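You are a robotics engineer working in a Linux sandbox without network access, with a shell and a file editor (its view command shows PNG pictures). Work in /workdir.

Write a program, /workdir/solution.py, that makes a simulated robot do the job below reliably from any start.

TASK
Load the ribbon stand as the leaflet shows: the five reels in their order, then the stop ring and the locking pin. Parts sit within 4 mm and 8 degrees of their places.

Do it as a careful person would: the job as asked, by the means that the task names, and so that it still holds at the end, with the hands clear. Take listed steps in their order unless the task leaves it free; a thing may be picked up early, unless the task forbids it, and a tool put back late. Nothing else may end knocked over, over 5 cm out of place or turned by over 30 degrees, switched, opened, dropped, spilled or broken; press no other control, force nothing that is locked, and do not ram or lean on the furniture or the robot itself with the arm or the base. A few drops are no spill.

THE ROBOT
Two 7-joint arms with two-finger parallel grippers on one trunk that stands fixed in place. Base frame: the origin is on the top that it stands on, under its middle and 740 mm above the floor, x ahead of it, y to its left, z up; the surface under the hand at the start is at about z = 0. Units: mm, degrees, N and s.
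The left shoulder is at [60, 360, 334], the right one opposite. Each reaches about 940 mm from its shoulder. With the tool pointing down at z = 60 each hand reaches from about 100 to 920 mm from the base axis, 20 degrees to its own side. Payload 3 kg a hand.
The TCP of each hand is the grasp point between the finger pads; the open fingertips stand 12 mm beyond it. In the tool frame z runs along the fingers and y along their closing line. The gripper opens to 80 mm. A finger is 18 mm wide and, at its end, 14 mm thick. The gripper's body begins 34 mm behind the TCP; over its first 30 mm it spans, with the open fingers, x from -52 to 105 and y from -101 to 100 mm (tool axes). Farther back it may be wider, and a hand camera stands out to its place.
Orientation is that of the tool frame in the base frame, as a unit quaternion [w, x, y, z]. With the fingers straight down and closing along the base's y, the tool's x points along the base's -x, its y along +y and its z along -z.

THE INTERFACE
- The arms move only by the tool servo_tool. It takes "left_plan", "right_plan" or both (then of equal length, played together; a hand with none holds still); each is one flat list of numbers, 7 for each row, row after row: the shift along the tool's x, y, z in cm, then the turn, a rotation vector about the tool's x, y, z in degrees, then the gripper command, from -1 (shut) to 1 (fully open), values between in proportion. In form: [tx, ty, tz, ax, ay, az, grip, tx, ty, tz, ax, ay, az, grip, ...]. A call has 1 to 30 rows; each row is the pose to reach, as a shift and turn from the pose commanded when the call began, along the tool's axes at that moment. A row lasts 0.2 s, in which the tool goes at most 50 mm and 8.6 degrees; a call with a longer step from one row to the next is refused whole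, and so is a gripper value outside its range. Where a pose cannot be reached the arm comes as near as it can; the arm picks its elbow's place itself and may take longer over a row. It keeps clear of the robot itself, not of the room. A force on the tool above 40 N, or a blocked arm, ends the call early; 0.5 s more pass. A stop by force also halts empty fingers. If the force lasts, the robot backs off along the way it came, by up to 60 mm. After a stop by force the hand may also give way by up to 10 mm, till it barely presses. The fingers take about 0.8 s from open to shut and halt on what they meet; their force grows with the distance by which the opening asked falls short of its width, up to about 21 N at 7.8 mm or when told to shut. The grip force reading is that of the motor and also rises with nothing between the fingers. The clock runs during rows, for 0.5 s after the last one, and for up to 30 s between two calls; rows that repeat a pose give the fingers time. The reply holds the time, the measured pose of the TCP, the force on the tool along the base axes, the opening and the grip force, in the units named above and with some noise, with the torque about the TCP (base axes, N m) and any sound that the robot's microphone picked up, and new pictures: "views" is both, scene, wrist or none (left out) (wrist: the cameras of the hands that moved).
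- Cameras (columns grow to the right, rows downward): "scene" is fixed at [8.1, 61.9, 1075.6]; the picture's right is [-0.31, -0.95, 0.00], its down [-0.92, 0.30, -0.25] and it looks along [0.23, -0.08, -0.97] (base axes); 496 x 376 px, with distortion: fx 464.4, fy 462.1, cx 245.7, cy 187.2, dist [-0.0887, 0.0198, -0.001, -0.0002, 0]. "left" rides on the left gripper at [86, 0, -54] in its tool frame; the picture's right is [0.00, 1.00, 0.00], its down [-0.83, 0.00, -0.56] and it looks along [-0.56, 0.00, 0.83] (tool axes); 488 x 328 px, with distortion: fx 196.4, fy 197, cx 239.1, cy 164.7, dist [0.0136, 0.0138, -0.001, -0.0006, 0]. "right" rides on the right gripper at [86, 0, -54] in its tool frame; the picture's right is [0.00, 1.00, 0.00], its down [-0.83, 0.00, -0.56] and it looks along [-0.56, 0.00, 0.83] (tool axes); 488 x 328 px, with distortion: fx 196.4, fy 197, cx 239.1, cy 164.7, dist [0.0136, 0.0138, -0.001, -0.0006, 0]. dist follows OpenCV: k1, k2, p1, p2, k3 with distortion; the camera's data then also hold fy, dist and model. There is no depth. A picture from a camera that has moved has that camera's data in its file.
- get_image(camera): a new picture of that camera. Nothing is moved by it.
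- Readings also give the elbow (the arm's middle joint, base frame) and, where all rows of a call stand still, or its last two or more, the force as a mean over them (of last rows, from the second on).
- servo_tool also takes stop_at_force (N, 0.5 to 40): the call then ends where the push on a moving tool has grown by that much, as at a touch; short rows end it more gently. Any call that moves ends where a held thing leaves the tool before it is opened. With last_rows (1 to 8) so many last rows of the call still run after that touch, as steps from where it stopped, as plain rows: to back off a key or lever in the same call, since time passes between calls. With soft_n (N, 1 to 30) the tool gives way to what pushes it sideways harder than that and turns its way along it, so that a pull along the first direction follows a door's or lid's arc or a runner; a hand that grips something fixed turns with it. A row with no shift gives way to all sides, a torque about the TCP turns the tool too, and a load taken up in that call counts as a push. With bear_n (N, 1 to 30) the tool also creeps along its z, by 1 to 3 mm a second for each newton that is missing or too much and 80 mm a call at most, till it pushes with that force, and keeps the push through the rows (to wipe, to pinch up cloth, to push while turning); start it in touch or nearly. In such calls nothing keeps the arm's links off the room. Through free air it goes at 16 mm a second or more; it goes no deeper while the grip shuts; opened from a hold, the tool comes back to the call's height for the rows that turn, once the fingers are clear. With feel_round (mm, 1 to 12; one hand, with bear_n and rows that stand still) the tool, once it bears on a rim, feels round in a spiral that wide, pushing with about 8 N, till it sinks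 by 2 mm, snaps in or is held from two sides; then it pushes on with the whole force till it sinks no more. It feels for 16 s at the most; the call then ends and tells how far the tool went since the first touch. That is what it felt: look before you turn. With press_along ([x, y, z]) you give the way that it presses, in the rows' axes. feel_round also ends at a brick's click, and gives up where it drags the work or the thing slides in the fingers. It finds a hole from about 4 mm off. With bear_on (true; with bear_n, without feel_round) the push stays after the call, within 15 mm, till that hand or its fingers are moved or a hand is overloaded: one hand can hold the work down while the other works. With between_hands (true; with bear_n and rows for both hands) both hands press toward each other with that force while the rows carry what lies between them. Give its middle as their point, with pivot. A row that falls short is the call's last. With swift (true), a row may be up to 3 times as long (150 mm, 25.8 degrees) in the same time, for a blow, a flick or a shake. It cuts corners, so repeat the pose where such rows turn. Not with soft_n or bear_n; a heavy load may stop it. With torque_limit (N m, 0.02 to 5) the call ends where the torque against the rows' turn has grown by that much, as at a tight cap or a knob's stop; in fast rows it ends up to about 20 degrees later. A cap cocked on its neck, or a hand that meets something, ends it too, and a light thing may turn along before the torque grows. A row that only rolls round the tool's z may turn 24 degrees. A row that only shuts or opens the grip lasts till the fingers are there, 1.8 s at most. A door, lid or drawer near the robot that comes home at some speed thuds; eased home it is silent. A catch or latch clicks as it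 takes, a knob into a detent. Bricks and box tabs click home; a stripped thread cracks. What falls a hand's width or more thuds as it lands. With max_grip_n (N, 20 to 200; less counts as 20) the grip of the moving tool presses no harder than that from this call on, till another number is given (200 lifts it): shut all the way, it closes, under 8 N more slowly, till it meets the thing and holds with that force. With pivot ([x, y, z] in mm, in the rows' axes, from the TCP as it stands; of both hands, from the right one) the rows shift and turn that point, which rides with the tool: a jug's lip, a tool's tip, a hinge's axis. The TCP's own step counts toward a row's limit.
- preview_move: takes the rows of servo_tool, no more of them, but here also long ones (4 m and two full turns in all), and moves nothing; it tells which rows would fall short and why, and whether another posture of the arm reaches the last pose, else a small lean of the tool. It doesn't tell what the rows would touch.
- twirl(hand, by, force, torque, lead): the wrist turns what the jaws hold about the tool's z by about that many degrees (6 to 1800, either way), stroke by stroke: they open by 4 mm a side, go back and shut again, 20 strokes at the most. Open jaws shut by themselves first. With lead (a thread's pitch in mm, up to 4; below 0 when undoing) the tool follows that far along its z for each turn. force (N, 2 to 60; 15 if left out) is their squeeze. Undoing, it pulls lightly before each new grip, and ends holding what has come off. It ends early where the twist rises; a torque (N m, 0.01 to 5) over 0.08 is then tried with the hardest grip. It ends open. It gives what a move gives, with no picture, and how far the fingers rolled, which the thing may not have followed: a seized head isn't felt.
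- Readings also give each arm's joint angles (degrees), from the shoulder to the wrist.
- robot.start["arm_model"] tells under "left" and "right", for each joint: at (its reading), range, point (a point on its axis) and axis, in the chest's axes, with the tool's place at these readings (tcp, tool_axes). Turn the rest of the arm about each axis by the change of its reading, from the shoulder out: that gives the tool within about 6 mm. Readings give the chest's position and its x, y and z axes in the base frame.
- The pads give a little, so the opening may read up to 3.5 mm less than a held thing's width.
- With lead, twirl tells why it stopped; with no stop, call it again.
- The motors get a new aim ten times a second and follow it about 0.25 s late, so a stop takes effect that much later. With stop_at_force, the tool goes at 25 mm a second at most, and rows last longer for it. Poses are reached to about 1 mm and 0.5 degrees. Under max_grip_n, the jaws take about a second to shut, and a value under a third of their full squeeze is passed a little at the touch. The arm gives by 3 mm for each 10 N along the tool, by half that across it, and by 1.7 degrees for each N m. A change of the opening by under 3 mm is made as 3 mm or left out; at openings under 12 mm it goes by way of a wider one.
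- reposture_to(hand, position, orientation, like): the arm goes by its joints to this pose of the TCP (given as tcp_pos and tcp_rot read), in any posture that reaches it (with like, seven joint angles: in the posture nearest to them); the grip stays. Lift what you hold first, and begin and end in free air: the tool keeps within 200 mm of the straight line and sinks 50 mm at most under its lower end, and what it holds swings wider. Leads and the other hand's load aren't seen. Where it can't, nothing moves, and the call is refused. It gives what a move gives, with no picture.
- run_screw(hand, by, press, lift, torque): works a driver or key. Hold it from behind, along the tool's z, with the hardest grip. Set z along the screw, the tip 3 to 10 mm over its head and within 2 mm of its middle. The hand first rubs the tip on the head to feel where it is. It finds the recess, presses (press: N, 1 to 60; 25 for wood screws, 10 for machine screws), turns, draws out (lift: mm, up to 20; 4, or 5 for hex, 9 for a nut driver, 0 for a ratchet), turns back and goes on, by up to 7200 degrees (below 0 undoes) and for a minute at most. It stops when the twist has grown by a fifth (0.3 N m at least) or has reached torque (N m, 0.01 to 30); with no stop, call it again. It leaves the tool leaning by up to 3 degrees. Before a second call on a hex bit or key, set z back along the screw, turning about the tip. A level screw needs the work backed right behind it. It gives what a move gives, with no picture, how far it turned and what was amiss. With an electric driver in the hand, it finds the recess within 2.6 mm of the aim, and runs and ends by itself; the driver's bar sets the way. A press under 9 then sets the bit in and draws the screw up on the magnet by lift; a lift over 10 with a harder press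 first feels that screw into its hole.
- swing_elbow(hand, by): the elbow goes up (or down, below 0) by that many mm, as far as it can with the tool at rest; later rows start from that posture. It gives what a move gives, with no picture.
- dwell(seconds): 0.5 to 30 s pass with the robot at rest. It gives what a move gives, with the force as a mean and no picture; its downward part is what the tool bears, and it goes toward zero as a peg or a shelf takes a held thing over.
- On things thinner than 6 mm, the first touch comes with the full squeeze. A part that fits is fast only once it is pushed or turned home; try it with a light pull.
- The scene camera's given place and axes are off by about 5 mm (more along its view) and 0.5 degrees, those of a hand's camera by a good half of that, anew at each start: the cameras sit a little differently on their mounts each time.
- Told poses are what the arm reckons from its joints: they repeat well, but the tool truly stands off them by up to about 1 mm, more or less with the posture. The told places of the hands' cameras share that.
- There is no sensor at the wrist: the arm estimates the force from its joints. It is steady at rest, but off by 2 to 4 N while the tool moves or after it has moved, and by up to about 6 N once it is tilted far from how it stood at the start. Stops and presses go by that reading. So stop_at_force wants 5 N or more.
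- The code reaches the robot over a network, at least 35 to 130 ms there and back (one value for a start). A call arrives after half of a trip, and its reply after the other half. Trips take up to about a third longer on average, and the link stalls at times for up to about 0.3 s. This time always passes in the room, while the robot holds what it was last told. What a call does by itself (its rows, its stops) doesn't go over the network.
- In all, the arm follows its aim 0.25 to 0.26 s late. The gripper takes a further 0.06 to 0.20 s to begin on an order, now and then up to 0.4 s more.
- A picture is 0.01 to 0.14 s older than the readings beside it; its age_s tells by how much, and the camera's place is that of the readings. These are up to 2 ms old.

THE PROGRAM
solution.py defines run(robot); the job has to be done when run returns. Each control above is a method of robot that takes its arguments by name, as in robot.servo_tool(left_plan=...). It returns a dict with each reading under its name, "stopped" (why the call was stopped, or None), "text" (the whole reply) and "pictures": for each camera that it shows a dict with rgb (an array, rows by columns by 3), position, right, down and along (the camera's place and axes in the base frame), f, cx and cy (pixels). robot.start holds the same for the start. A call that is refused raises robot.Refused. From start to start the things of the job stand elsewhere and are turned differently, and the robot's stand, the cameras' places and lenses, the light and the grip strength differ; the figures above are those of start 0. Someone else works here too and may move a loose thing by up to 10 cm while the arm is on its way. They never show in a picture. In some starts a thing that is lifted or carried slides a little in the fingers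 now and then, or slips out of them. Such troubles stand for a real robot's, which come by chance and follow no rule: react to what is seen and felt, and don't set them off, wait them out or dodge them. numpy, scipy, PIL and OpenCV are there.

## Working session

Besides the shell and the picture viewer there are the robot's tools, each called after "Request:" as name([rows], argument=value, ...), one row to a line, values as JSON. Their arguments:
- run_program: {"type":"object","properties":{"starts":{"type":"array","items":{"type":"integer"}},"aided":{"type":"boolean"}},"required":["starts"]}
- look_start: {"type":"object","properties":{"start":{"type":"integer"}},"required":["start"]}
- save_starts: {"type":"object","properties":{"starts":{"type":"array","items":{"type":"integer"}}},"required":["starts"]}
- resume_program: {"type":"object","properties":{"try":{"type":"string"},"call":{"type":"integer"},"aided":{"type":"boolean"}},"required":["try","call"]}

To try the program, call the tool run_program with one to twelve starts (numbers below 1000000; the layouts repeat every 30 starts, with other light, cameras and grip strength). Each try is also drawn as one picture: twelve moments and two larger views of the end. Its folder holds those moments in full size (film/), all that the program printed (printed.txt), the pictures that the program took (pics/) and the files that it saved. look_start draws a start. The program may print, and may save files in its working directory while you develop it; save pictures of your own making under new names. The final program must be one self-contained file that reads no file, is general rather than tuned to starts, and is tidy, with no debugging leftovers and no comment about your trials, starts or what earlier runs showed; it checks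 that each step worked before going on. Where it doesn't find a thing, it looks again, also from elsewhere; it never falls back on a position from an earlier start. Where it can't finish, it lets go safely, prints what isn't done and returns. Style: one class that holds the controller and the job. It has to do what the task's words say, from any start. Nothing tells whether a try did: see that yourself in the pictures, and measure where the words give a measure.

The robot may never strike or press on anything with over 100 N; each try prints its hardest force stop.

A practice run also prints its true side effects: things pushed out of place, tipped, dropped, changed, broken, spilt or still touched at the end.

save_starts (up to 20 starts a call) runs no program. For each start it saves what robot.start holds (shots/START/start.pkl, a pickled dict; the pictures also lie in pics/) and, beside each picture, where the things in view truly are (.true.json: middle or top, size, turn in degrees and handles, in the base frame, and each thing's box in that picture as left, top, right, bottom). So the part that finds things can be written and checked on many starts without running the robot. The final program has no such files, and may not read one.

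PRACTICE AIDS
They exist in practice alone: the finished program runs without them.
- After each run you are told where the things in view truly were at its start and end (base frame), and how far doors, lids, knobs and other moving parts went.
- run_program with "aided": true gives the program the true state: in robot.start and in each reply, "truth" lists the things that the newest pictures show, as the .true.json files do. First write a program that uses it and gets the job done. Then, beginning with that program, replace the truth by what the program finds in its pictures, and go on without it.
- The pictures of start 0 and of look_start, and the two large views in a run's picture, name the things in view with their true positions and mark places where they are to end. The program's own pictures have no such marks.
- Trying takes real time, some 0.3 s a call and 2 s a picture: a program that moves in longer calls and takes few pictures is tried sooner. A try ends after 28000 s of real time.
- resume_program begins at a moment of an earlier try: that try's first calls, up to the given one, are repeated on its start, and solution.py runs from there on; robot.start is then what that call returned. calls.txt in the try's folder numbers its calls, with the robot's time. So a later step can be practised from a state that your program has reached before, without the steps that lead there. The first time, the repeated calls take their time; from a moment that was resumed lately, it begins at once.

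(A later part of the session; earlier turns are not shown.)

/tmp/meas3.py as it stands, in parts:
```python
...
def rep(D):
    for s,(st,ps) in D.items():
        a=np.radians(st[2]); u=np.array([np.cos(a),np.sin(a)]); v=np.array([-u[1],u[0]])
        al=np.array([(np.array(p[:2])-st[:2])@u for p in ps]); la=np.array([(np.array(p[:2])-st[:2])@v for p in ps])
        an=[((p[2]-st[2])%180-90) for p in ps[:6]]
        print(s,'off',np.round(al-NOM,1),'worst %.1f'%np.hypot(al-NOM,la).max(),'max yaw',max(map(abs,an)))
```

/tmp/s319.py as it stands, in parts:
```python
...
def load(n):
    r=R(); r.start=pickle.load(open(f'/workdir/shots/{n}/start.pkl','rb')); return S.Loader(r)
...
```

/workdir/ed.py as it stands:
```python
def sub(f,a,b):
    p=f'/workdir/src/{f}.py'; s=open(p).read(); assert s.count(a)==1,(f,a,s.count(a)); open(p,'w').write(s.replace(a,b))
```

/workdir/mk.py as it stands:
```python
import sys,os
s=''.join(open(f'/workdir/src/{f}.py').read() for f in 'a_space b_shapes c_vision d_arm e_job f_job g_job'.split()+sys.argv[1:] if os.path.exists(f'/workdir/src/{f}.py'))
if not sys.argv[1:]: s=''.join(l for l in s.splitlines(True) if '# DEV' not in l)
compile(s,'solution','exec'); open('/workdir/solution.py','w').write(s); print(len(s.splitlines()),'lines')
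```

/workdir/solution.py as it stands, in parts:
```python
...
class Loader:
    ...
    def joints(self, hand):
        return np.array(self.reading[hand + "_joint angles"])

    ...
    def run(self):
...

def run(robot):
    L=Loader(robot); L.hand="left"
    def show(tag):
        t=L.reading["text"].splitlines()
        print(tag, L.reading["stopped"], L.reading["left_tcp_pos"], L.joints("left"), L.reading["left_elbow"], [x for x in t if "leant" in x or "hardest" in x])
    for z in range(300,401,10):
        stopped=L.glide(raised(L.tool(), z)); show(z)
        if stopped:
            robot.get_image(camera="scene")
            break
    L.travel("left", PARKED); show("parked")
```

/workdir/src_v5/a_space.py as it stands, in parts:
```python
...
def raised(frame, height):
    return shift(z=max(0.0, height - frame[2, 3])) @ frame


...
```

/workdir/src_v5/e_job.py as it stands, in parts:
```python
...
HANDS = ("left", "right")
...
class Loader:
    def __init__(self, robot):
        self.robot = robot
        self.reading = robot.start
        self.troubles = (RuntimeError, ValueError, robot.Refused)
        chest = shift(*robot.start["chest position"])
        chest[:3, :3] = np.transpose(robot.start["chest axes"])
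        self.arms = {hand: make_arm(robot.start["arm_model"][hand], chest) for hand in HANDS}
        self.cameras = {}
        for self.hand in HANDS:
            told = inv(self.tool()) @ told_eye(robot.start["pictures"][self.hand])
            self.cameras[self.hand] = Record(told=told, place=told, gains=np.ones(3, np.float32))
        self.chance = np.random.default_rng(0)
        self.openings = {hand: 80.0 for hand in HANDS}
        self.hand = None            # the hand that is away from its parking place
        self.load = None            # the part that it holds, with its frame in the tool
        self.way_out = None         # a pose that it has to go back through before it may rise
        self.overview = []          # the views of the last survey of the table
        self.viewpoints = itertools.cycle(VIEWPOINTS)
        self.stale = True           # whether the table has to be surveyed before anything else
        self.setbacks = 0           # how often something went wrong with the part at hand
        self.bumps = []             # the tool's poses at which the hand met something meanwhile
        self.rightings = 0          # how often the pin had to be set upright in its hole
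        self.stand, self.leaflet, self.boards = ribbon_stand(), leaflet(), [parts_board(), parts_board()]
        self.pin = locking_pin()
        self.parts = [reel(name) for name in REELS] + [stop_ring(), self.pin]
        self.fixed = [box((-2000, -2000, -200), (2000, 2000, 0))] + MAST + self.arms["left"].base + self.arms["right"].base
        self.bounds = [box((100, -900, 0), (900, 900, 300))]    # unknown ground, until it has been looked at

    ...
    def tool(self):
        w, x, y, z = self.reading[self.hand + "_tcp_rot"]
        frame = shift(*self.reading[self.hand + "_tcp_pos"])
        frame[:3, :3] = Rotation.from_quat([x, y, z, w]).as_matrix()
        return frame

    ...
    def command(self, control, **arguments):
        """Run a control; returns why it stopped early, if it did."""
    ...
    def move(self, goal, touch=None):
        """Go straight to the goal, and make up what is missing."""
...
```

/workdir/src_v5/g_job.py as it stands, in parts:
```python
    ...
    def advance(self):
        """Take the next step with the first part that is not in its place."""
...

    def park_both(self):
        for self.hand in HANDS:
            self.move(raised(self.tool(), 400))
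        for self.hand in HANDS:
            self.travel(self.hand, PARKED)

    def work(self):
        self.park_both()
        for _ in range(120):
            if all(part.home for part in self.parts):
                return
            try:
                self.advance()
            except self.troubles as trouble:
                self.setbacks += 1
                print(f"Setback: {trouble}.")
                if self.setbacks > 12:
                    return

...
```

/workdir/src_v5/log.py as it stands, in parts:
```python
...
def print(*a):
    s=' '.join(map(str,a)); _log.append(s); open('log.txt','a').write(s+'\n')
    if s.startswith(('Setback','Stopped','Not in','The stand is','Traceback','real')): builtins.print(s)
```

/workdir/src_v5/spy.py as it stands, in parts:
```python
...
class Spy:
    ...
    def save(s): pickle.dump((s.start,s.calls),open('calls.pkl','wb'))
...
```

View /workdir/runs/080_start319/pics/000_left.png

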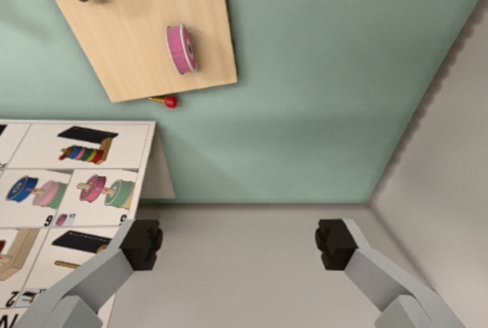

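```bash
cd /workdir && python3 - <<'E'
from ed import sub
import glob
for f in ('e_job','f_job','g_job'):
    s=open(f'src/{f}.py').read()
    if 'def park_both' in s: name=f
sub(name, '''        for self.hand in HANDS:
            self.move(raised(self.tool(), 400))
''', '''        """Bring the elbows up over the shoulders, away from any side wall; then raise and park the hands."""
        for self.hand in HANDS:
            if abs(self.reading[self.hand + "_elbow"][1]) > abs(self.shoulders[self.hand][1]) + 20:
                with contextlib.suppress(self.robot.Refused):
                    self.command(self.robot.swing_elbow, hand=self.hand, by=60)
            self.move(raised(self.tool(), max(400, self.tool()[2, 3])))
''')
sub(name, '''        self.park_both()
        for _ in range(120):''', '''        step = self.park_both
        for _ in range(120):''')
sub(name, '''                self.advance()
            except''', '''                step()
                step = self.advance
            except''')
E
sed -n 1,30p src/a_space.py; sed -n '/^def make_arm/,/^def /p' src/d_arm.py; sed -n '/^def postures_along/,/^def /p' src/d_arm.py; grep -n "^def " src/d_arm.py
python3 - <<'E'
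import pickle,glob,numpy as np
rows=[]
for d in glob.glob('/workdir/shots/*/start.pkl'):
    n=int(d.split('/')[-2]); s=pickle.load(open(d,'rb'))
    rows.append([n,*s['left_elbow'],*s['right_elbow']])
rows=np.array(rows); np.set_printoptions(linewidth=200,suppress=True)
print(len(rows)); print(rows[np.argsort(-rows[:,2])][:6].round(0)); print(rows[np.argsort(rows[:,5])][:6].round(0)); print(rows.min(0),rows.max(0))
E
```

```text
"""Load the ribbon stand: five reels in the leaflet's order, the stop ring, the locking pin.

The hand cameras find each thing by fitting a model of it to colours and edges. Grips and
arm postures are chosen against a model of the room. Units are mm, degrees and N.
"""
import itertools
from types import SimpleNamespace as Record

import cv2
import numpy as np
from scipy.spatial.transform import Rotation

inv = np.linalg.inv
norm = np.linalg.norm


# ---------------------------------------------------------------- frames and solids

def nudge(step):
    """The frame(s) for a shift and a rotation vector, six numbers each."""
    step = np.asarray(step, float)
    frame = np.zeros(step.shape[:-1] + (4, 4))
    spin = Rotation.from_rotvec(step[..., 3:].reshape(-1, 3), degrees=True)
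    frame[..., :3, :3] = spin.as_matrix().reshape(step.shape[:-1] + (3, 3))
    frame[..., :3, 3] = step[..., :3]
    frame[..., 3, 3] = 1
    return frame


def step_between(start, end):
def make_arm(model, chest):
    """Joint twists from the arm's model, and balls that cover its links."""
    axes = np.array(model["axis"]) @ chest[:3, :3].T
    axes /= norm(axes, axis=1, keepdims=True)
    points = carry(chest, np.array(model["point"]))
    tool = shift(*model["tcp"])
    tool[:3, :3] = Rotation.from_matrix(np.transpose(model["tool_axes"])).as_matrix()
    tool = chest @ tool
    twists = np.zeros((7, 4, 4))
    twists[:, :3, :3] = np.cross(np.eye(3), axes[:, None])
    twists[:, :3, 3] = np.cross(points, axes)
    shoulder, elbow, wrist = points[1], points[3], points[5]
    forearm = axes[4] * np.sign(axes[4] @ (wrist - elbow))
    balls = [(0, shoulder - [0, 0, k], 50) for k in (110, 220)] + [(0, shoulder + axes[1] * k, 68) for k in (-62, 62)]
    balls += [(1, shoulder + (points[2] - shoulder) * k, 72) for k in (0.45, 0.8)]
    balls += [(2, elbow + axes[3] * k, 70) for k in (-55, 0, 55)]
    balls += [(4, wrist - forearm * back + axes[5] * out, radius) for back, out, radius in
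              ((370, 0, 72), (290, 0, 72), (220, 10, 70), (150, 55, 58), (75, 78, 56), (0, 78, 62), (0, 0, 64))]
    balls += [(5, tool[:3, 3] - tool[:3, 2] * back, 58) for back in (145, 200, 240)]
    links, centres, radii = map(np.array, zip(*balls))
    column = placed(shift(*shoulder[:2]) @ UPRIGHT, [drum(0, 70, 74), drum(70, shoulder[2] + 70, 61)])
    foot = placed(shift(*shoulder[:2]), [box((-160, -100, 0), (20, 100, 140))])
    limits = np.array(model["range"]).T
    limits[0, 3] = 30       # here the elbow is all but straight
    return Record(zero=np.array(model["at"]), limits=limits, axes=axes, points=points, tool=tool,
                  twists=twists, links=links, centres=centres, radii=radii, base=column + foot)


def link_frames(arm, joints):
def postures_along(arm, poses):
    """Joint tracks (track, step, joint) that run through the tool poses well inside the limits."""
    side = np.sign(arm.axes[0, 2])
    aim = side * np.degrees(np.arctan2(*(poses[0][:3, 3] - arm.points[0])[1::-1]))
    seeds = np.array([(aim + swing, lean, twist, 130, 0, 50, roll) for swing, twist in
                      ((0, 0), (-35, 35), (35, -35), (35, 35), (-35, -35), (-70, 70), (70, -70))
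                      for lean in (-30, 25) for roll in (-160, -45, 70)], float)
    joints, there = follow(arm, seeds, poses[0], 16)
    joints = joints[there]
    track = joints[np.unique(np.round(joints / 12), axis=0, return_index=True)[1], None]
    for start, end in zip(poses[:1] + poses, poses):
        step = step_between(start, end)
        count = int(max(norm(step[:3]) / 35, norm(step[3:]) / 8)) + 1
        for k in range(1, count + 1):
            if not len(track):
                return track
            joints, there = follow(arm, track[:, -1], start @ nudge(step * k / count), 2)
            inside = np.all((joints > arm.limits[0] + 5) & (joints < arm.limits[1] - 5), 1)
            track = np.concatenate([track, joints[:, None]], 1)[there & inside]
    return track


def find_way(start, goal, clear, limits, chance):
15:def hand_balls(opening):
24:def part_balls(part, frame):
28:def make_arm(model, chest):
56:def link_frames(arm, joints):
64:def tool_at(arm, joints):
68:def follow(arm, joints, goal, rounds):
85:def postures_along(arm, poses):
107:def find_way(start, goal, clear, limits, chance):
129:def arm_balls(arm, joints, extra):
138:def strain(arm, track):
76
[[ 319.   66.  437.  651.   70. -348.  660.]
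 [ 246.  -30.  368.  648.  215. -310.  617.]
 [ 255.  -23.  367.  650.  164. -306.  639.]
 [ 252.   93.  366.  659.  193. -309.  628.]
 [  13.   97.  366.  658.  138. -298.  645.]
 [ 291.  101.  365.  658.  265. -257.  567.]]
[[ 268.  135.  327.  650.   86. -354.  660.]
 [ 238.  134.  345.  652.   30. -352.  659.]
 [   6.   56.  360.  661.   99. -351.  658.]
 [  28.   73.  345.  660.  163. -351.  644.]
 [ 237.  102.  347.  658.   50. -349.  660.]
 [ 289.  104.  348.  657.   39. -349.  660.]]
[   0.   -68.   316.9  623.7   29.9 -354.1  567. ] [ 319.   206.9  436.8  661.1  265.  -257.1  660.1]
```

```bash
cd /workdir && python3 - <<'E'
from ed import sub
for f in ('e_job','f_job','g_job'):
    if 'def park_both' in open(f'src/{f}.py').read(): name=f
sub(name,'abs(self.shoulders[self.hand][1]) + 20','abs(self.arms[self.hand].points[1, 1]) + 20')
sub('a_space','import itertools\n','import contextlib\nimport itertools\n')
E
python3 mk.py && cp solution.py final_v6.py && diff final_v5.py final_v6.py; python3 - <<'E'
s=open('/workdir/final_v6.py').read()
s=s.replace("def run(robot):\n    Loader(robot).run()\n",'''def run(robot):
    L=Loader(robot); old=L.command
    def cmd(control, **a):
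        r=old(control, **a); t=L.reading["text"].splitlines()
        print(list(a), r, L.reading[L.hand+"_tcp_pos"], L.joints(L.hand), L.reading[L.hand+"_elbow"], [x for x in t if "leant" in x or "hardest" in x or "elbow " in x], t[0])
        return r
    L.command=cmd
    L.park_both()
''')
open('/workdir/solution.py','w').write(s)
E
```

```text
1572 lines
5a6
> import contextlib
1529a1531
>         """Bring the elbows up over the shoulders, away from any side wall; then raise and park the hands."""
1531c1533,1536
<             self.move(raised(self.tool(), 400))
---
>             if abs(self.reading[self.hand + "_elbow"][1]) > abs(self.arms[self.hand].points[1, 1]) + 20:
>                 with contextlib.suppress(self.robot.Refused):
>                     self.command(self.robot.swing_elbow, hand=self.hand, by=60)
>             self.move(raised(self.tool(), max(400, self.tool()[2, 3])))
1536c1541
<         self.park_both()
---
>         step = self.park_both
1541c1546,1547
<                 self.advance()
---
>                 step()
>                 step = self.advance
```

Request:
resume_program(try="080_start319", call=1)

```text
start 319: the program crashed; ended at 2 s after 0 calls; force stops 0; side effects: none; picture: runs/083_start319/film.png
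truly, at the start (base frame, mm): ribbon stand middle [257.0, -136.0, 59.0], turned 152.0 degrees; red ribbon reel middle [435.0, -420.0, 39.0], turned 176.0 degrees; gold ribbon reel middle [331.0, 53.0, 39.0], turned -171.0 degrees; green ribbon reel middle [357.0, -324.0, 39.0], turned 176.0 degrees; pink ribbon reel middle [406.0, 156.0, 39.0], turned -171.0 degrees; blue ribbon reel middle [266.0, -407.0, 39.0], turned 176.0 degrees; stop ring middle [247.0, 40.0, 30.0], turned -171.0 degrees; locking pin middle [481.0, 103.0, 10.0], turned 170.0 degrees; stand leaflet middle [615.0, -130.0, 133.0], turned -90.0 degrees; parts board middle [329.0, 103.0, 8.0], turned -81.0 degrees; parts board middle [354.0, -369.0, 8.0], turned -94.0 degrees
truly, at the end (base frame, mm): ribbon stand middle [257.0, -136.0, 59.0], turned 152.0 degrees; red ribbon reel middle [435.0, -420.0, 39.0], turned 176.0 degrees; gold ribbon reel middle [331.0, 53.0, 39.0], turned -171.0 degrees; green ribbon reel middle [357.0, -324.0, 39.0], turned 176.0 degrees; pink ribbon reel middle [406.0, 156.0, 39.0], turned -171.0 degrees; blue ribbon reel middle [266.0, -407.0, 39.0], turned 176.0 degrees; stop ring middle [247.0, 40.0, 30.0], turned -171.0 degrees; locking pin middle [481.0, 103.0, 10.0], turned 170.0 degrees; stand leaflet middle [615.0, -130.0, 133.0], turned -90.0 degrees; parts board middle [329.0, 103.0, 8.0], turned -81.0 degrees; parts board middle [354.0, -369.0, 8.0], turned -94.0 degrees
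Traceback (most recent call last):
  File "solution.py", line 1572, in run
    L=Loader(robot); old=L.command
  File "solution.py", line 699, in __init__
    told = inv(self.tool()) @ told_eye(robot.start["pictures"][self.hand])
                                       ~~~~~~~~~~~~~~~~~~~~~~~^^^^^^^^^^^
KeyError: 'left'
```

```bash
cd /workdir && python3 - <<'E'
s=open('/workdir/solution.py').read()
s=s.replace("    L=Loader(robot); old=L.command\n",'''    robot.start["pictures"]={h: robot.get_image(camera=h)["pictures"][h] for h in HANDS}
    L=Loader(robot); old=L.command
''')
open('/workdir/solution.py','w').write(s)
E
```

```text
(no output)
```

Request:
resume_program(try="080_start319", call=1)

```text
start 319: the program ran to its end; ended at 10 s after 7 calls; force stops 0; side effects: none; picture: runs/084_start319/film.png
truly, at the start (base frame, mm): ribbon stand middle [257.0, -136.0, 59.0], turned 152.0 degrees; red ribbon reel middle [435.0, -420.0, 39.0], turned 176.0 degrees; gold ribbon reel middle [331.0, 53.0, 39.0], turned -171.0 degrees; green ribbon reel middle [357.0, -324.0, 39.0], turned 176.0 degrees; pink ribbon reel middle [406.0, 156.0, 39.0], turned -171.0 degrees; blue ribbon reel middle [266.0, -407.0, 39.0], turned 176.0 degrees; stop ring middle [247.0, 40.0, 30.0], turned -171.0 degrees; locking pin middle [481.0, 103.0, 10.0], turned 170.0 degrees; stand leaflet middle [615.0, -130.0, 133.0], turned -90.0 degrees; parts board middle [329.0, 103.0, 8.0], turned -81.0 degrees; parts board middle [354.0, -369.0, 8.0], turned -94.0 degrees
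truly, at the end (base frame, mm): ribbon stand middle [257.0, -136.0, 59.0], turned 152.0 degrees; red ribbon reel middle [435.0, -420.0, 39.0], turned 176.0 degrees; gold ribbon reel middle [331.0, 53.0, 39.0], turned -171.0 degrees; green ribbon reel middle [357.0, -324.0, 39.0], turned 176.0 degrees; pink ribbon reel middle [406.0, 156.0, 39.0], turned -171.0 degrees; blue ribbon reel middle [266.0, -407.0, 39.0], turned 176.0 degrees; stop ring middle [247.0, 40.0, 30.0], turned -171.0 degrees; locking pin middle [481.0, 103.0, 10.0], turned 170.0 degrees
['hand', 'by'] None [464.0, 227.9, 343.2] [ 36.7 -22.8 -17.2 139.7  -7.8  62.5  24.1] [35.0, 409.0, 656.1] ['hardest press of base, trunk or arm so far: 32 N'] time: 3.4
['left_plan'] None [463.8, 228.1, 400.3] [ 36.3 -24.9 -15.7 133.1  -7.3  71.2  24. ] [23.9, 413.8, 654.2] ['hardest press of base, trunk or arm so far: 32 N'] time: 4.5
['right_plan'] None [507.8, -185.9, 399.9] [ 14.9 -14.2   5.9 124.1   1.5  69.9  19.9] [60.0, -350.9, 661.1] ['hardest press of base, trunk or arm so far: 32 N'] time: 5.7
['hand', 'position', 'orientation', 'like'] None [250.5, 359.6, 696.6] [ 0.000e+00 -4.520e+01  0.000e+00  1.002e+02  0.000e+00  1.247e+02
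  1.000e-01] [-106.0, 360.0, 614.9] ['hardest press of base, trunk or arm so far: 32 N'] time: 7.7
['hand', 'position', 'orientation', 'like'] None [250.1, -360.3, 696.6] [ 3.000e-01 -4.510e+01 -1.000e-01  1.001e+02  0.000e+00  1.248e+02
  1.000e-01] [-105.9, -360.9, 615.0] ['hardest press of base, trunk or arm so far: 32 N'] time: 9.8
```

```bash
cd /workdir && cp final_v6.py solution.py && rm -rf src_v6 && cp -r src src_v6 && tail -n 5 solution.py
```

```text
        print("Not in place: " + ", ".join(missing) + "." if missing else "The stand is loaded.")


def run(robot):
    Loader(robot).run()
```

Request:
run_program(starts=[319,320,321,322,323,324,325,326,327,328,329])

```text
start 319: the program ran to its end; ended at 568 s after 306 calls; force stops 0; side effects: none; picture: runs/085_start319/film.png
truly, at the start (base frame, mm): ribbon stand middle [257.0, -136.0, 59.0], turned 152.0 degrees; red ribbon reel middle [435.0, -420.0, 39.0], turned 176.0 degrees; gold ribbon reel middle [331.0, 53.0, 39.0], turned -171.0 degrees; green ribbon reel middle [357.0, -324.0, 39.0], turned 176.0 degrees; pink ribbon reel middle [406.0, 156.0, 39.0], turned -171.0 degrees; blue ribbon reel middle [266.0, -407.0, 39.0], turned 176.0 degrees; stop ring middle [247.0, 40.0, 30.0], turned -171.0 degrees; locking pin middle [481.0, 103.0, 10.0], turned 170.0 degrees; stand leaflet middle [615.0, -130.0, 133.0], turned -90.0 degrees; parts board middle [329.0, 103.0, 8.0], turned -81.0 degrees; parts board middle [354.0, -369.0, 8.0], turned -94.0 degrees
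truly, at the end (base frame, mm): ribbon stand middle [257.0, -136.0, 59.0], turned 152.0 degrees; red ribbon reel middle [312.0, -166.0, 95.0], turned -118.0 degrees; gold ribbon reel middle [291.0, -155.0, 95.0], turned -118.0 degrees; green ribbon reel middle [271.0, -144.0, 95.0], turned -118.0 degrees; pink ribbon reel middle [251.0, -133.0, 95.0], turned -118.0 degrees; blue ribbon reel middle [230.0, -122.0, 95.0], turned 62.0 degrees; stop ring middle [214.0, -113.0, 95.0], turned -118.0 degrees; locking pin middle [200.0, -106.0, 114.0], turned -89.0 degrees
The stand is loaded.

start 320: the program ran to its end; ended at 556 s after 289 calls; force stops 0; side effects: none; picture: runs/085_start320/film.png
truly, at the start (base frame, mm): ribbon stand middle [264.0, -88.0, 59.0], turned 22.0 degrees; red ribbon reel middle [425.0, -349.0, 39.0], turned -173.0 degrees; gold ribbon reel middle [329.0, 118.0, 39.0], turned 171.0 degrees; green ribbon reel middle [330.0, -270.0, 39.0], turned -173.0 degrees; pink ribbon reel middle [432.0, 192.0, 39.0], turned 171.0 degrees; blue ribbon reel middle [256.0, -370.0, 39.0], turned -173.0 degrees; stop ring middle [245.0, 131.0, 30.0], turned 171.0 degrees; locking pin middle [494.0, 87.0, 10.0], turned -114.0 degrees; stand leaflet middle [615.0, -80.0, 133.0], turned -90.0 degrees; parts board middle [342.0, 166.0, 8.0], turned -99.0 degrees
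truly, at the end (base frame, mm): ribbon stand middle [264.0, -87.0, 59.0], turned 23.0 degrees; red ribbon reel middle [207.0, -111.0, 95.0], turned -67.0 degrees; gold ribbon reel middle [228.0, -102.0, 95.0], turned -67.0 degrees; green ribbon reel middle [249.0, -93.0, 95.0], turned 113.0 degrees; pink ribbon reel middle [270.0, -84.0, 95.0], turned 113.0 degrees; blue ribbon reel middle [291.0, -76.0, 95.0], turned 113.0 degrees; stop ring middle [309.0, -68.0, 95.0], turned -67.0 degrees; locking pin middle [323.0, -63.0, 114.0], turned 180.0 degrees
The stand is loaded.

start 321: the program ran to its end; ended at 504 s after 282 calls; force stops 0; side effects: none; picture: runs/085_start321/film.png
truly, at the start (base frame, mm): ribbon stand middle [342.0, -34.0, 59.0], turned 42.0 degrees; red ribbon reel middle [429.0, -319.0, 39.0], turned -173.0 degrees; gold ribbon reel middle [339.0, 162.0, 39.0], turned -177.0 degrees; green ribbon reel middle [334.0, -239.0, 39.0], turned -173.0 degrees; pink ribbon reel middle [424.0, 257.0, 39.0], turned -177.0 degrees; blue ribbon reel middle [260.0, -339.0, 39.0], turned -173.0 degrees; stop ring middle [254.0, 157.0, 30.0], turned -177.0 degrees; locking pin middle [489.0, 250.0, 10.0], turned 180.0 degrees; stand leaflet middle [609.0, -30.0, 133.0], turned -89.0 degrees; parts board middle [341.0, 212.0, 8.0], turned -87.0 degrees
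truly, at the end (base frame, mm): ribbon stand middle [342.0, -34.0, 59.0], turned 42.0 degrees; red ribbon reel middle [296.0, -76.0, 95.0], turned 132.0 degrees; gold ribbon reel middle [313.0, -60.0, 95.0], turned -48.0 degrees; green ribbon reel middle [330.0, -45.0, 95.0], turned 132.0 degrees; pink ribbon reel middle [347.0, -29.0, 95.0], turned -48.0 degrees; blue ribbon reel middle [364.0, -14.0, 95.0], turned 132.0 degrees; stop ring middle [379.0, -1.0, 95.0], turned -48.0 degrees; locking pin middle [389.0, 9.0, 114.0], turned -48.0 degrees
The stand is loaded.

start 322: the program ran to its end; ended at 608 s after 336 calls; force stops 0; side effects: none; picture: runs/085_start322/film.png
truly, at the start (base frame, mm): ribbon stand middle [249.0, -21.0, 59.0], turned -10.0 degrees; red ribbon reel middle [392.0, -330.0, 39.0], turned 179.0 degrees; gold ribbon reel middle [277.0, 169.0, 39.0], turned -174.0 degrees; green ribbon reel middle [308.0, -239.0, 39.0], turned 179.0 degrees; pink ribbon reel middle [357.0, 268.0, 39.0], turned -174.0 degrees; blue ribbon reel middle [222.0, -329.0, 39.0], turned 179.0 degrees; stop ring middle [192.0, 160.0, 30.0], turned -174.0 degrees; locking pin middle [284.0, 30.0, 16.0], turned -30.0 degrees; stand leaflet middle [565.0, -30.0, 133.0], turned -90.0 degrees; parts board middle [277.0, 219.0, 8.0], turned -84.0 degrees; parts board middle [308.0, -284.0, 8.0], turned -91.0 degrees
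truly, at the end (base frame, mm): ribbon stand middle [249.0, -22.0, 59.0], turned -10.0 degrees; red ribbon reel middle [188.0, -11.0, 95.0], turned 80.0 degrees; gold ribbon reel middle [210.0, -15.0, 95.0], turned -100.0 degrees; green ribbon reel middle [233.0, -19.0, 95.0], turned 80.0 degrees; pink ribbon reel middle [256.0, -23.0, 95.0], turned -100.0 degrees; blue ribbon reel middle [278.0, -27.0, 95.0], turned 80.0 degrees; stop ring middle [297.0, -30.0, 95.0], turned -100.0 degrees; locking pin middle [312.0, -33.0, 114.0], turned 147.0 degrees
The stand is loaded.

start 323: the program ran to its end; ended at 543 s after 324 calls; force stops 0; side effects: none; picture: runs/085_start323/film.png
truly, at the start (base frame, mm): ribbon stand middle [320.0, -82.0, 59.0], turned 16.0 degrees; red ribbon reel middle [425.0, -390.0, 39.0], turned 177.0 degrees; gold ribbon reel middle [319.0, 120.0, 39.0], turned 178.0 degrees; green ribbon reel middle [345.0, -296.0, 39.0], turned 177.0 degrees; pink ribbon reel middle [413.0, 206.0, 39.0], turned 178.0 degrees; blue ribbon reel middle [256.0, -381.0, 39.0], turned 177.0 degrees; stop ring middle [234.0, 124.0, 30.0], turned 178.0 degrees; locking pin middle [268.0, 213.0, 28.0], turned -92.0 degrees; stand leaflet middle [608.0, -97.0, 133.0], turned -91.0 degrees
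truly, at the end (base frame, mm): ribbon stand middle [320.0, -82.0, 59.0], turned 16.0 degrees; red ribbon reel middle [261.0, -99.0, 95.0], turned 106.0 degrees; gold ribbon reel middle [283.0, -93.0, 95.0], turned -74.0 degrees; green ribbon reel middle [305.0, -86.0, 95.0], turned 106.0 degrees; pink ribbon reel middle [327.0, -80.0, 95.0], turned -74.0 degrees; blue ribbon reel middle [349.0, -73.0, 95.0], turned 106.0 degrees; stop ring middle [367.0, -68.0, 95.0], turned -74.0 degrees; locking pin middle [381.0, -62.0, 114.0], turned -34.0 degrees
The stand is loaded.

start 324: the program ran to its end; ended at 481 s after 272 calls; force stops 0; side effects: none; picture: runs/085_start324/film.png
truly, at the start (base frame, mm): ribbon stand middle [291.0, -87.0, 59.0], turned -165.0 degrees; red ribbon reel middle [438.0, -378.0, 39.0], turned -176.0 degrees; gold ribbon reel middle [334.0, 109.0, 39.0], turned -168.0 degrees; green ribbon reel middle [348.0, -294.0, 39.0], turned -176.0 degrees; pink ribbon reel middle [403.0, 216.0, 39.0], turned -168.0 degrees; blue ribbon reel middle [269.0, -389.0, 39.0], turned -176.0 degrees; stop ring middle [251.0, 91.0, 30.0], turned -168.0 degrees; locking pin middle [316.0, 397.0, 10.0], turned 8.0 degrees; stand leaflet middle [615.0, -72.0, 133.0], turned -90.0 degrees; parts board middle [351.0, -338.0, 8.0], turned -86.0 degrees; parts board middle [328.0, 159.0, 8.0], turned -78.0 degrees
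truly, at the end (base frame, mm): ribbon stand middle [291.0, -87.0, 59.0], turned -165.0 degrees; red ribbon reel middle [351.0, -71.0, 95.0], turned -75.0 degrees; gold ribbon reel middle [329.0, -77.0, 95.0], turned -76.0 degrees; green ribbon reel middle [306.0, -83.0, 95.0], turned -76.0 degrees; pink ribbon reel middle [284.0, -88.0, 95.0], turned -76.0 degrees; blue ribbon reel middle [262.0, -94.0, 96.0], turned -75.0 degrees; stop ring middle [243.0, -99.0, 95.0], turned -76.0 degrees; locking pin middle [229.0, -103.0, 114.0], turned 22.0 degrees
The stand is loaded.

start 325: the program ran to its end; ended at 454 s after 262 calls; force stops 0; side effects: none; picture: runs/085_start325/film.png
truly, at the start (base frame, mm): ribbon stand middle [298.0, -79.0, 59.0], turned -110.0 degrees; red ribbon reel middle [442.0, -363.0, 39.0], turned -180.0 degrees; gold ribbon reel middle [329.0, 126.0, 39.0], turned 171.0 degrees; green ribbon reel middle [356.0, -273.0, 39.0], turned -180.0 degrees; pink ribbon reel middle [432.0, 202.0, 39.0], turned 171.0 degrees; blue ribbon reel middle [272.0, -364.0, 39.0], turned -180.0 degrees; stop ring middle [245.0, 139.0, 30.0], turned 171.0 degrees; locking pin middle [567.0, 309.0, 10.0], turned 133.0 degrees; stand leaflet middle [615.0, -80.0, 133.0], turned -90.0 degrees; parts board middle [342.0, 175.0, 8.0], turned -99.0 degrees; parts board middle [356.0, -318.0, 8.0], turned -90.0 degrees
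truly, at the end (base frame, mm): ribbon stand middle [299.0, -79.0, 59.0], turned -110.0 degrees; red ribbon reel middle [320.0, -21.0, 95.0], turned 160.0 degrees; gold ribbon reel middle [312.0, -42.0, 95.0], turned -20.0 degrees; green ribbon reel middle [304.0, -64.0, 95.0], turned -20.0 degrees; pink ribbon reel middle [296.0, -85.0, 95.0], turned -20.0 degrees; blue ribbon reel middle [288.0, -107.0, 95.0], turned -19.0 degrees; stop ring middle [282.0, -125.0, 95.0], turned 160.0 degrees; locking pin middle [277.0, -139.0, 114.0], turned -25.0 degrees
The stand is loaded.

start 326: the program ran to its end; ended at 490 s after 271 calls; force stops 0; side effects: none; picture: runs/085_start326/film.png
truly, at the start (base frame, mm): ribbon stand middle [285.0, -69.0, 59.0], turned 7.0 degrees; red ribbon reel middle [438.0, -363.0, 39.0], turned 178.0 degrees; gold ribbon reel middle [318.0, 115.0, 39.0], turned 180.0 degrees; green ribbon reel middle [356.0, -270.0, 39.0], turned 178.0 degrees; pink ribbon reel middle [408.0, 204.0, 39.0], turned 180.0 degrees; blue ribbon reel middle [268.0, -357.0, 39.0], turned 178.0 degrees; stop ring middle [233.0, 115.0, 30.0], turned 180.0 degrees; locking pin middle [291.0, 410.0, 10.0], turned 175.0 degrees; stand leaflet middle [615.0, -80.0, 133.0], turned -90.0 degrees; parts board middle [354.0, -315.0, 8.0], turned -92.0 degrees; parts board middle [323.0, 165.0, 8.0], turned -90.0 degrees
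truly, at the end (base frame, mm): ribbon stand middle [286.0, -68.0, 59.0], turned 8.0 degrees; red ribbon reel middle [224.0, -77.0, 95.0], turned -82.0 degrees; gold ribbon reel middle [247.0, -74.0, 95.0], turned -109.0 degrees; green ribbon reel middle [270.0, -71.0, 95.0], turned 98.0 degrees; pink ribbon reel middle [293.0, -67.0, 95.0], turned 100.0 degrees; blue ribbon reel middle [315.0, -64.0, 95.0], turned 98.0 degrees; stop ring middle [334.0, -62.0, 95.0], turned -82.0 degrees; locking pin middle [349.0, -59.0, 114.0], turned 98.0 degrees
The stand is loaded.

start 327: the program ran to its end; ended at 639 s after 330 calls; force stops 0; side effects: none; picture: runs/085_start327/film.png
truly, at the start (base frame, mm): ribbon stand middle [196.0, -127.0, 59.0], turned 139.0 degrees; red ribbon reel middle [385.0, -407.0, 39.0], turned 179.0 degrees; gold ribbon reel middle [255.0, 64.0, 39.0], turned 175.0 degrees; green ribbon reel middle [302.0, -315.0, 39.0], turned 179.0 degrees; pink ribbon reel middle [352.0, 146.0, 39.0], turned 175.0 degrees; blue ribbon reel middle [215.0, -403.0, 39.0], turned 179.0 degrees; stop ring middle [170.0, 71.0, 30.0], turned 175.0 degrees; locking pin middle [508.0, 271.0, 10.0], turned 130.0 degrees; stand leaflet middle [562.0, -171.0, 133.0], turned -91.0 degrees; parts board middle [264.0, 113.0, 8.0], turned -95.0 degrees; parts board middle [301.0, -360.0, 8.0], turned -91.0 degrees
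truly, at the end (base frame, mm): ribbon stand middle [196.0, -127.0, 59.0], turned 139.0 degrees; red ribbon reel middle [243.0, -168.0, 96.0], turned -131.0 degrees; gold ribbon reel middle [226.0, -153.0, 95.0], turned -131.0 degrees; green ribbon reel middle [209.0, -137.0, 95.0], turned -131.0 degrees; pink ribbon reel middle [191.0, -122.0, 95.0], turned -131.0 degrees; blue ribbon reel middle [174.0, -107.0, 95.0], turned 49.0 degrees; stop ring middle [160.0, -95.0, 95.0], turned -131.0 degrees; locking pin middle [148.0, -85.0, 114.0], turned -123.0 degrees
Setback: the locking pin slipped out of the fingers.
Setback: the locking pin has moved.
Setback: the locking pin has slid in the fingers.
The stand is loaded.

start 328: the program ran to its end; ended at 547 s after 287 calls; force stops 0; side effects: none; picture: runs/085_start328/film.png
truly, at the start (base frame, mm): ribbon stand middle [328.0, -154.0, 59.0], turned -178.0 degrees; red ribbon reel middle [383.0, -411.0, 39.0], turned 177.0 degrees; gold ribbon reel middle [250.0, 44.0, 39.0], turned 170.0 degrees; green ribbon reel middle [304.0, -317.0, 39.0], turned 177.0 degrees; pink ribbon reel middle [354.0, 118.0, 39.0], turned 170.0 degrees; blue ribbon reel middle [214.0, -402.0, 39.0], turned 177.0 degrees; stop ring middle [166.0, 59.0, 30.0], turned 170.0 degrees; locking pin middle [211.0, 142.0, 28.0], turned -100.0 degrees; stand leaflet middle [565.0, -141.0, 133.0], turned -89.0 degrees; parts board middle [301.0, -361.0, 8.0], turned -93.0 degrees
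truly, at the end (base frame, mm): ribbon stand middle [328.0, -154.0, 59.0], turned -178.0 degrees; red ribbon reel middle [390.0, -151.0, 95.0], turned -88.0 degrees; gold ribbon reel middle [367.0, -152.0, 95.0], turned -88.0 degrees; green ribbon reel middle [344.0, -153.0, 95.0], turned -88.0 degrees; pink ribbon reel middle [321.0, -154.0, 95.0], turned -88.0 degrees; blue ribbon reel middle [298.0, -155.0, 95.0], turned -88.0 degrees; stop ring middle [279.0, -155.0, 95.0], turned -88.0 degrees; locking pin middle [264.0, -156.0, 114.0], turned 5.0 degrees
The stand is loaded.

start 329: the program ran to its end; ended at 796 s after 273 calls; force stops 0; side effects: none; picture: runs/085_start329/film.png
truly, at the start (base frame, mm): ribbon stand middle [244.0, -60.0, 59.0], turned 160.0 degrees; red ribbon reel middle [428.0, -357.0, 39.0], turned 174.0 degrees; gold ribbon reel middle [322.0, 99.0, 39.0], turned -179.0 degrees; green ribbon reel middle [352.0, -259.0, 39.0], turned 174.0 degrees; pink ribbon reel middle [411.0, 190.0, 39.0], turned -179.0 degrees; blue ribbon reel middle [259.0, -341.0, 39.0], turned 174.0 degrees; stop ring middle [237.0, 97.0, 30.0], turned -179.0 degrees; locking pin middle [266.0, 188.0, 28.0], turned -89.0 degrees; stand leaflet middle [615.0, -80.0, 133.0], turned -90.0 degrees; parts board middle [326.0, 149.0, 8.0], turned -89.0 degrees
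truly, at the end (base frame, mm): ribbon stand middle [244.0, -60.0, 59.0], turned 160.0 degrees; red ribbon reel middle [302.0, -81.0, 95.0], turned -110.0 degrees; gold ribbon reel middle [281.0, -73.0, 95.0], turned -110.0 degrees; green ribbon reel middle [259.0, -65.0, 95.0], turned -109.0 degrees; pink ribbon reel middle [125.0, -27.0, 17.0], turned -11.0 degrees; blue ribbon reel middle [259.0, -341.0, 39.0], turned 174.0 degrees; stop ring middle [237.0, 97.0, 30.0], turned -179.0 degrees; locking pin middle [266.0, 188.0, 28.0], turned -89.0 degrees
Setback: the gold reel did not go onto the rod.
Setback: the pink reel has slid in the fingers.
Setback: the pink reel slipped out of the fingers.
Setback: no grip can bring the pink reel to the stand.
Setback: no grip can bring the pink reel to the stand.
Setback: the pink reel did not come along with the fingertips.
Setback: no grip can bring the pink reel to the stand.
Setback: no grip can bring the pink reel to the stand.
Setback: no grip can bring the pink reel to the stand.
Setback: the pink reel did not come along with the fingertips.
Setback: the pink reel did not come along with the fingertips.
Setback: no grip can bring the pink reel to the stand.
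Setback: no grip can bring the pink reel to the stand.
Setback: no grip can bring the pink reel to the stand.
Not in place: pink reel, blue reel, stop ring, locking pin.
```

```bash
cd /workdir && cat /tmp/meas3.py && cat > /tmp/m85.py <<'E'
import sys; sys.path.insert(0,'/tmp')
from meas3 import rep
rep({
319:([257,-136,152],[[312,-166,-118],[291,-155,-118],[271,-144,-118],[251,-133,-118],[230,-122,62],[214,-113,-118],[200,-106]]),
320:([264,-87,23],[[207,-111,-67],[228,-102,-67],[249,-93,113],[270,-84,113],[291,-76,113],[309,-68,-67],[323,-63]]),
321:([342,-34,42],[[296,-76,132],[313,-60,-48],[330,-45,132],[347,-29,-48],[364,-14,132],[379,-1,-48],[389,9]]),
322:([249,-22,-10],[[188,-11,80],[210,-15,-100],[233,-19,80],[256,-23,-100],[278,-27,80],[297,-30,-100],[312,-33]]),
323:([320,-82,16],[[261,-99,106],[283,-93,-74],[305,-86,106],[327,-80,-74],[349,-73,106],[367,-68,-74],[381,-62]]),
324:([291,-87,-165],[[351,-71,-75],[329,-77,-76],[306,-83,-76],[284,-88,-76],[262,-94,-75],[243,-99,-76],[229,-103]]),
325:([299,-79,-110],[[320,-21,160],[312,-42,-20],[304,-64,-20],[296,-85,-20],[288,-107,-19],[282,-125,160],[277,-139]]),
326:([286,-68,8],[[224,-77,-82],[247,-74,-109],[270,-71,98],[293,-67,100],[315,-64,98],[334,-62,-82],[349,-59]]),
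327:([196,-127,139],[[243,-168,-131],[226,-153,-131],[209,-137,-131],[191,-122,-131],[174,-107,49],[160,-95,-131],[148,-85]]),
328:([328,-154,-178],[[390,-151,-88],[367,-152,-88],[344,-153,-88],[321,-154,-88],[298,-155,-88],[279,-155,-88],[264,-156]]),
})
E
python3 /tmp/m85.py; timeout 60 python3 /tmp/lean2.py '/workdir/runs/085*'; for d in runs/085_*; do echo $d $(grep -il "hardest\|leant" $d/*.txt); done; python3 - <<'E'
from PIL import Image
import glob
ds=sorted(glob.glob('/workdir/runs/085_*'))
W=Image.new('RGB',(4*420,3*320))
for i,d in enumerate(ds):
    im=Image.open(d+'/film.png'); w,h=im.size
    W.paste(Image.open(sorted(glob.glob(d+'/film/*.png'))[-1]).resize((420,320)),((i%4)*420,(i//4)*320))
W.save('/tmp/end85.png')
E
```

```text
import sys,numpy as np
NOM=np.array([-62,-39,-16,7,30,49,64.2])
def rep(D):
    for s,(st,ps) in D.items():
        a=np.radians(st[2]); u=np.array([np.cos(a),np.sin(a)]); v=np.array([-u[1],u[0]])
        al=np.array([(np.array(p[:2])-st[:2])@u for p in ps]); la=np.array([(np.array(p[:2])-st[:2])@v for p in ps])
        an=[((p[2]-st[2])%180-90) for p in ps[:6]]
        print(s,'off',np.round(al-NOM,1),'worst %.1f'%np.hypot(al-NOM,la).max(),'max yaw',max(map(abs,an)))
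319 off [-0.6  0.1 -0.1 -0.3  0.4 -0.2  0.2] worst 0.9 max yaw 0
320 off [ 0.2  0.  -0.2 -0.3 -0.8 -0.2 -0.5] worst 1.1 max yaw 0
321 off [-0.3  0.1 -0.3  0.1 -0.3  0.6 -0.5] worst 0.7 max yaw 0
322 off [ 0.  -0.6 -0.3  0.1 -0.6 -0.3 -0.2] worst 0.6 max yaw 0
323 off [ 0.6  0.4  0.5  0.3  0.4  0.  -0.1] worst 2.4 max yaw 0
324 off [-0.1 -0.3  0.5  0.  -0.2  0.5 -0.2] worst 1.0 max yaw 1
325 off [ 0.3 -0.2  0.2 -0.3  0.1  0.  -0.3] worst 0.8 max yaw 1
326 off [-0.6 -0.5 -0.3  0.1 -0.7 -0.6 -0.6] worst 1.0 max yaw 27
327 off [-0.4 -0.7 -0.4  0.1 -0.3 -0.8 -0.4] worst 1.0 max yaw 0
328 off [-0.1 -0.  -0.  -0.   0.   0.  -0.2] worst 0.8 max yaw 0
085_start319 0.76 0.98 along 0.6 side -0.1 total 0.6
085_start320 0.82 0.86 along -1.1 side -0.6 total 1.3
085_start321 0.75 0.92 along -0.2 side 0.2 total 0.3
085_start322 0.80 0.94 along -0.1 side -2.6 total 2.6
085_start323 0.73 0.92 along 0.0 side 6.0 total 6.0
085_start324 0.82 0.92 along -0.2 side 0.4 total 0.4
085_start325 0.84 0.96 along -0.9 side 0.5 total 1.1
085_start326 0.74 0.94 along -0.5 side 0.8 total 0.9
085_start327 0.74 0.95 along 0.3 side -0.0 total 0.3
085_start328 0.79 0.94 along -0.5 side -0.6 total 0.7
runs/085_start319
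runs/085_start320
runs/085_start321
runs/085_start322
runs/085_start323
runs/085_start324
runs/085_start325
runs/085_start326
runs/085_start327
runs/085_start328
runs/085_start329
```

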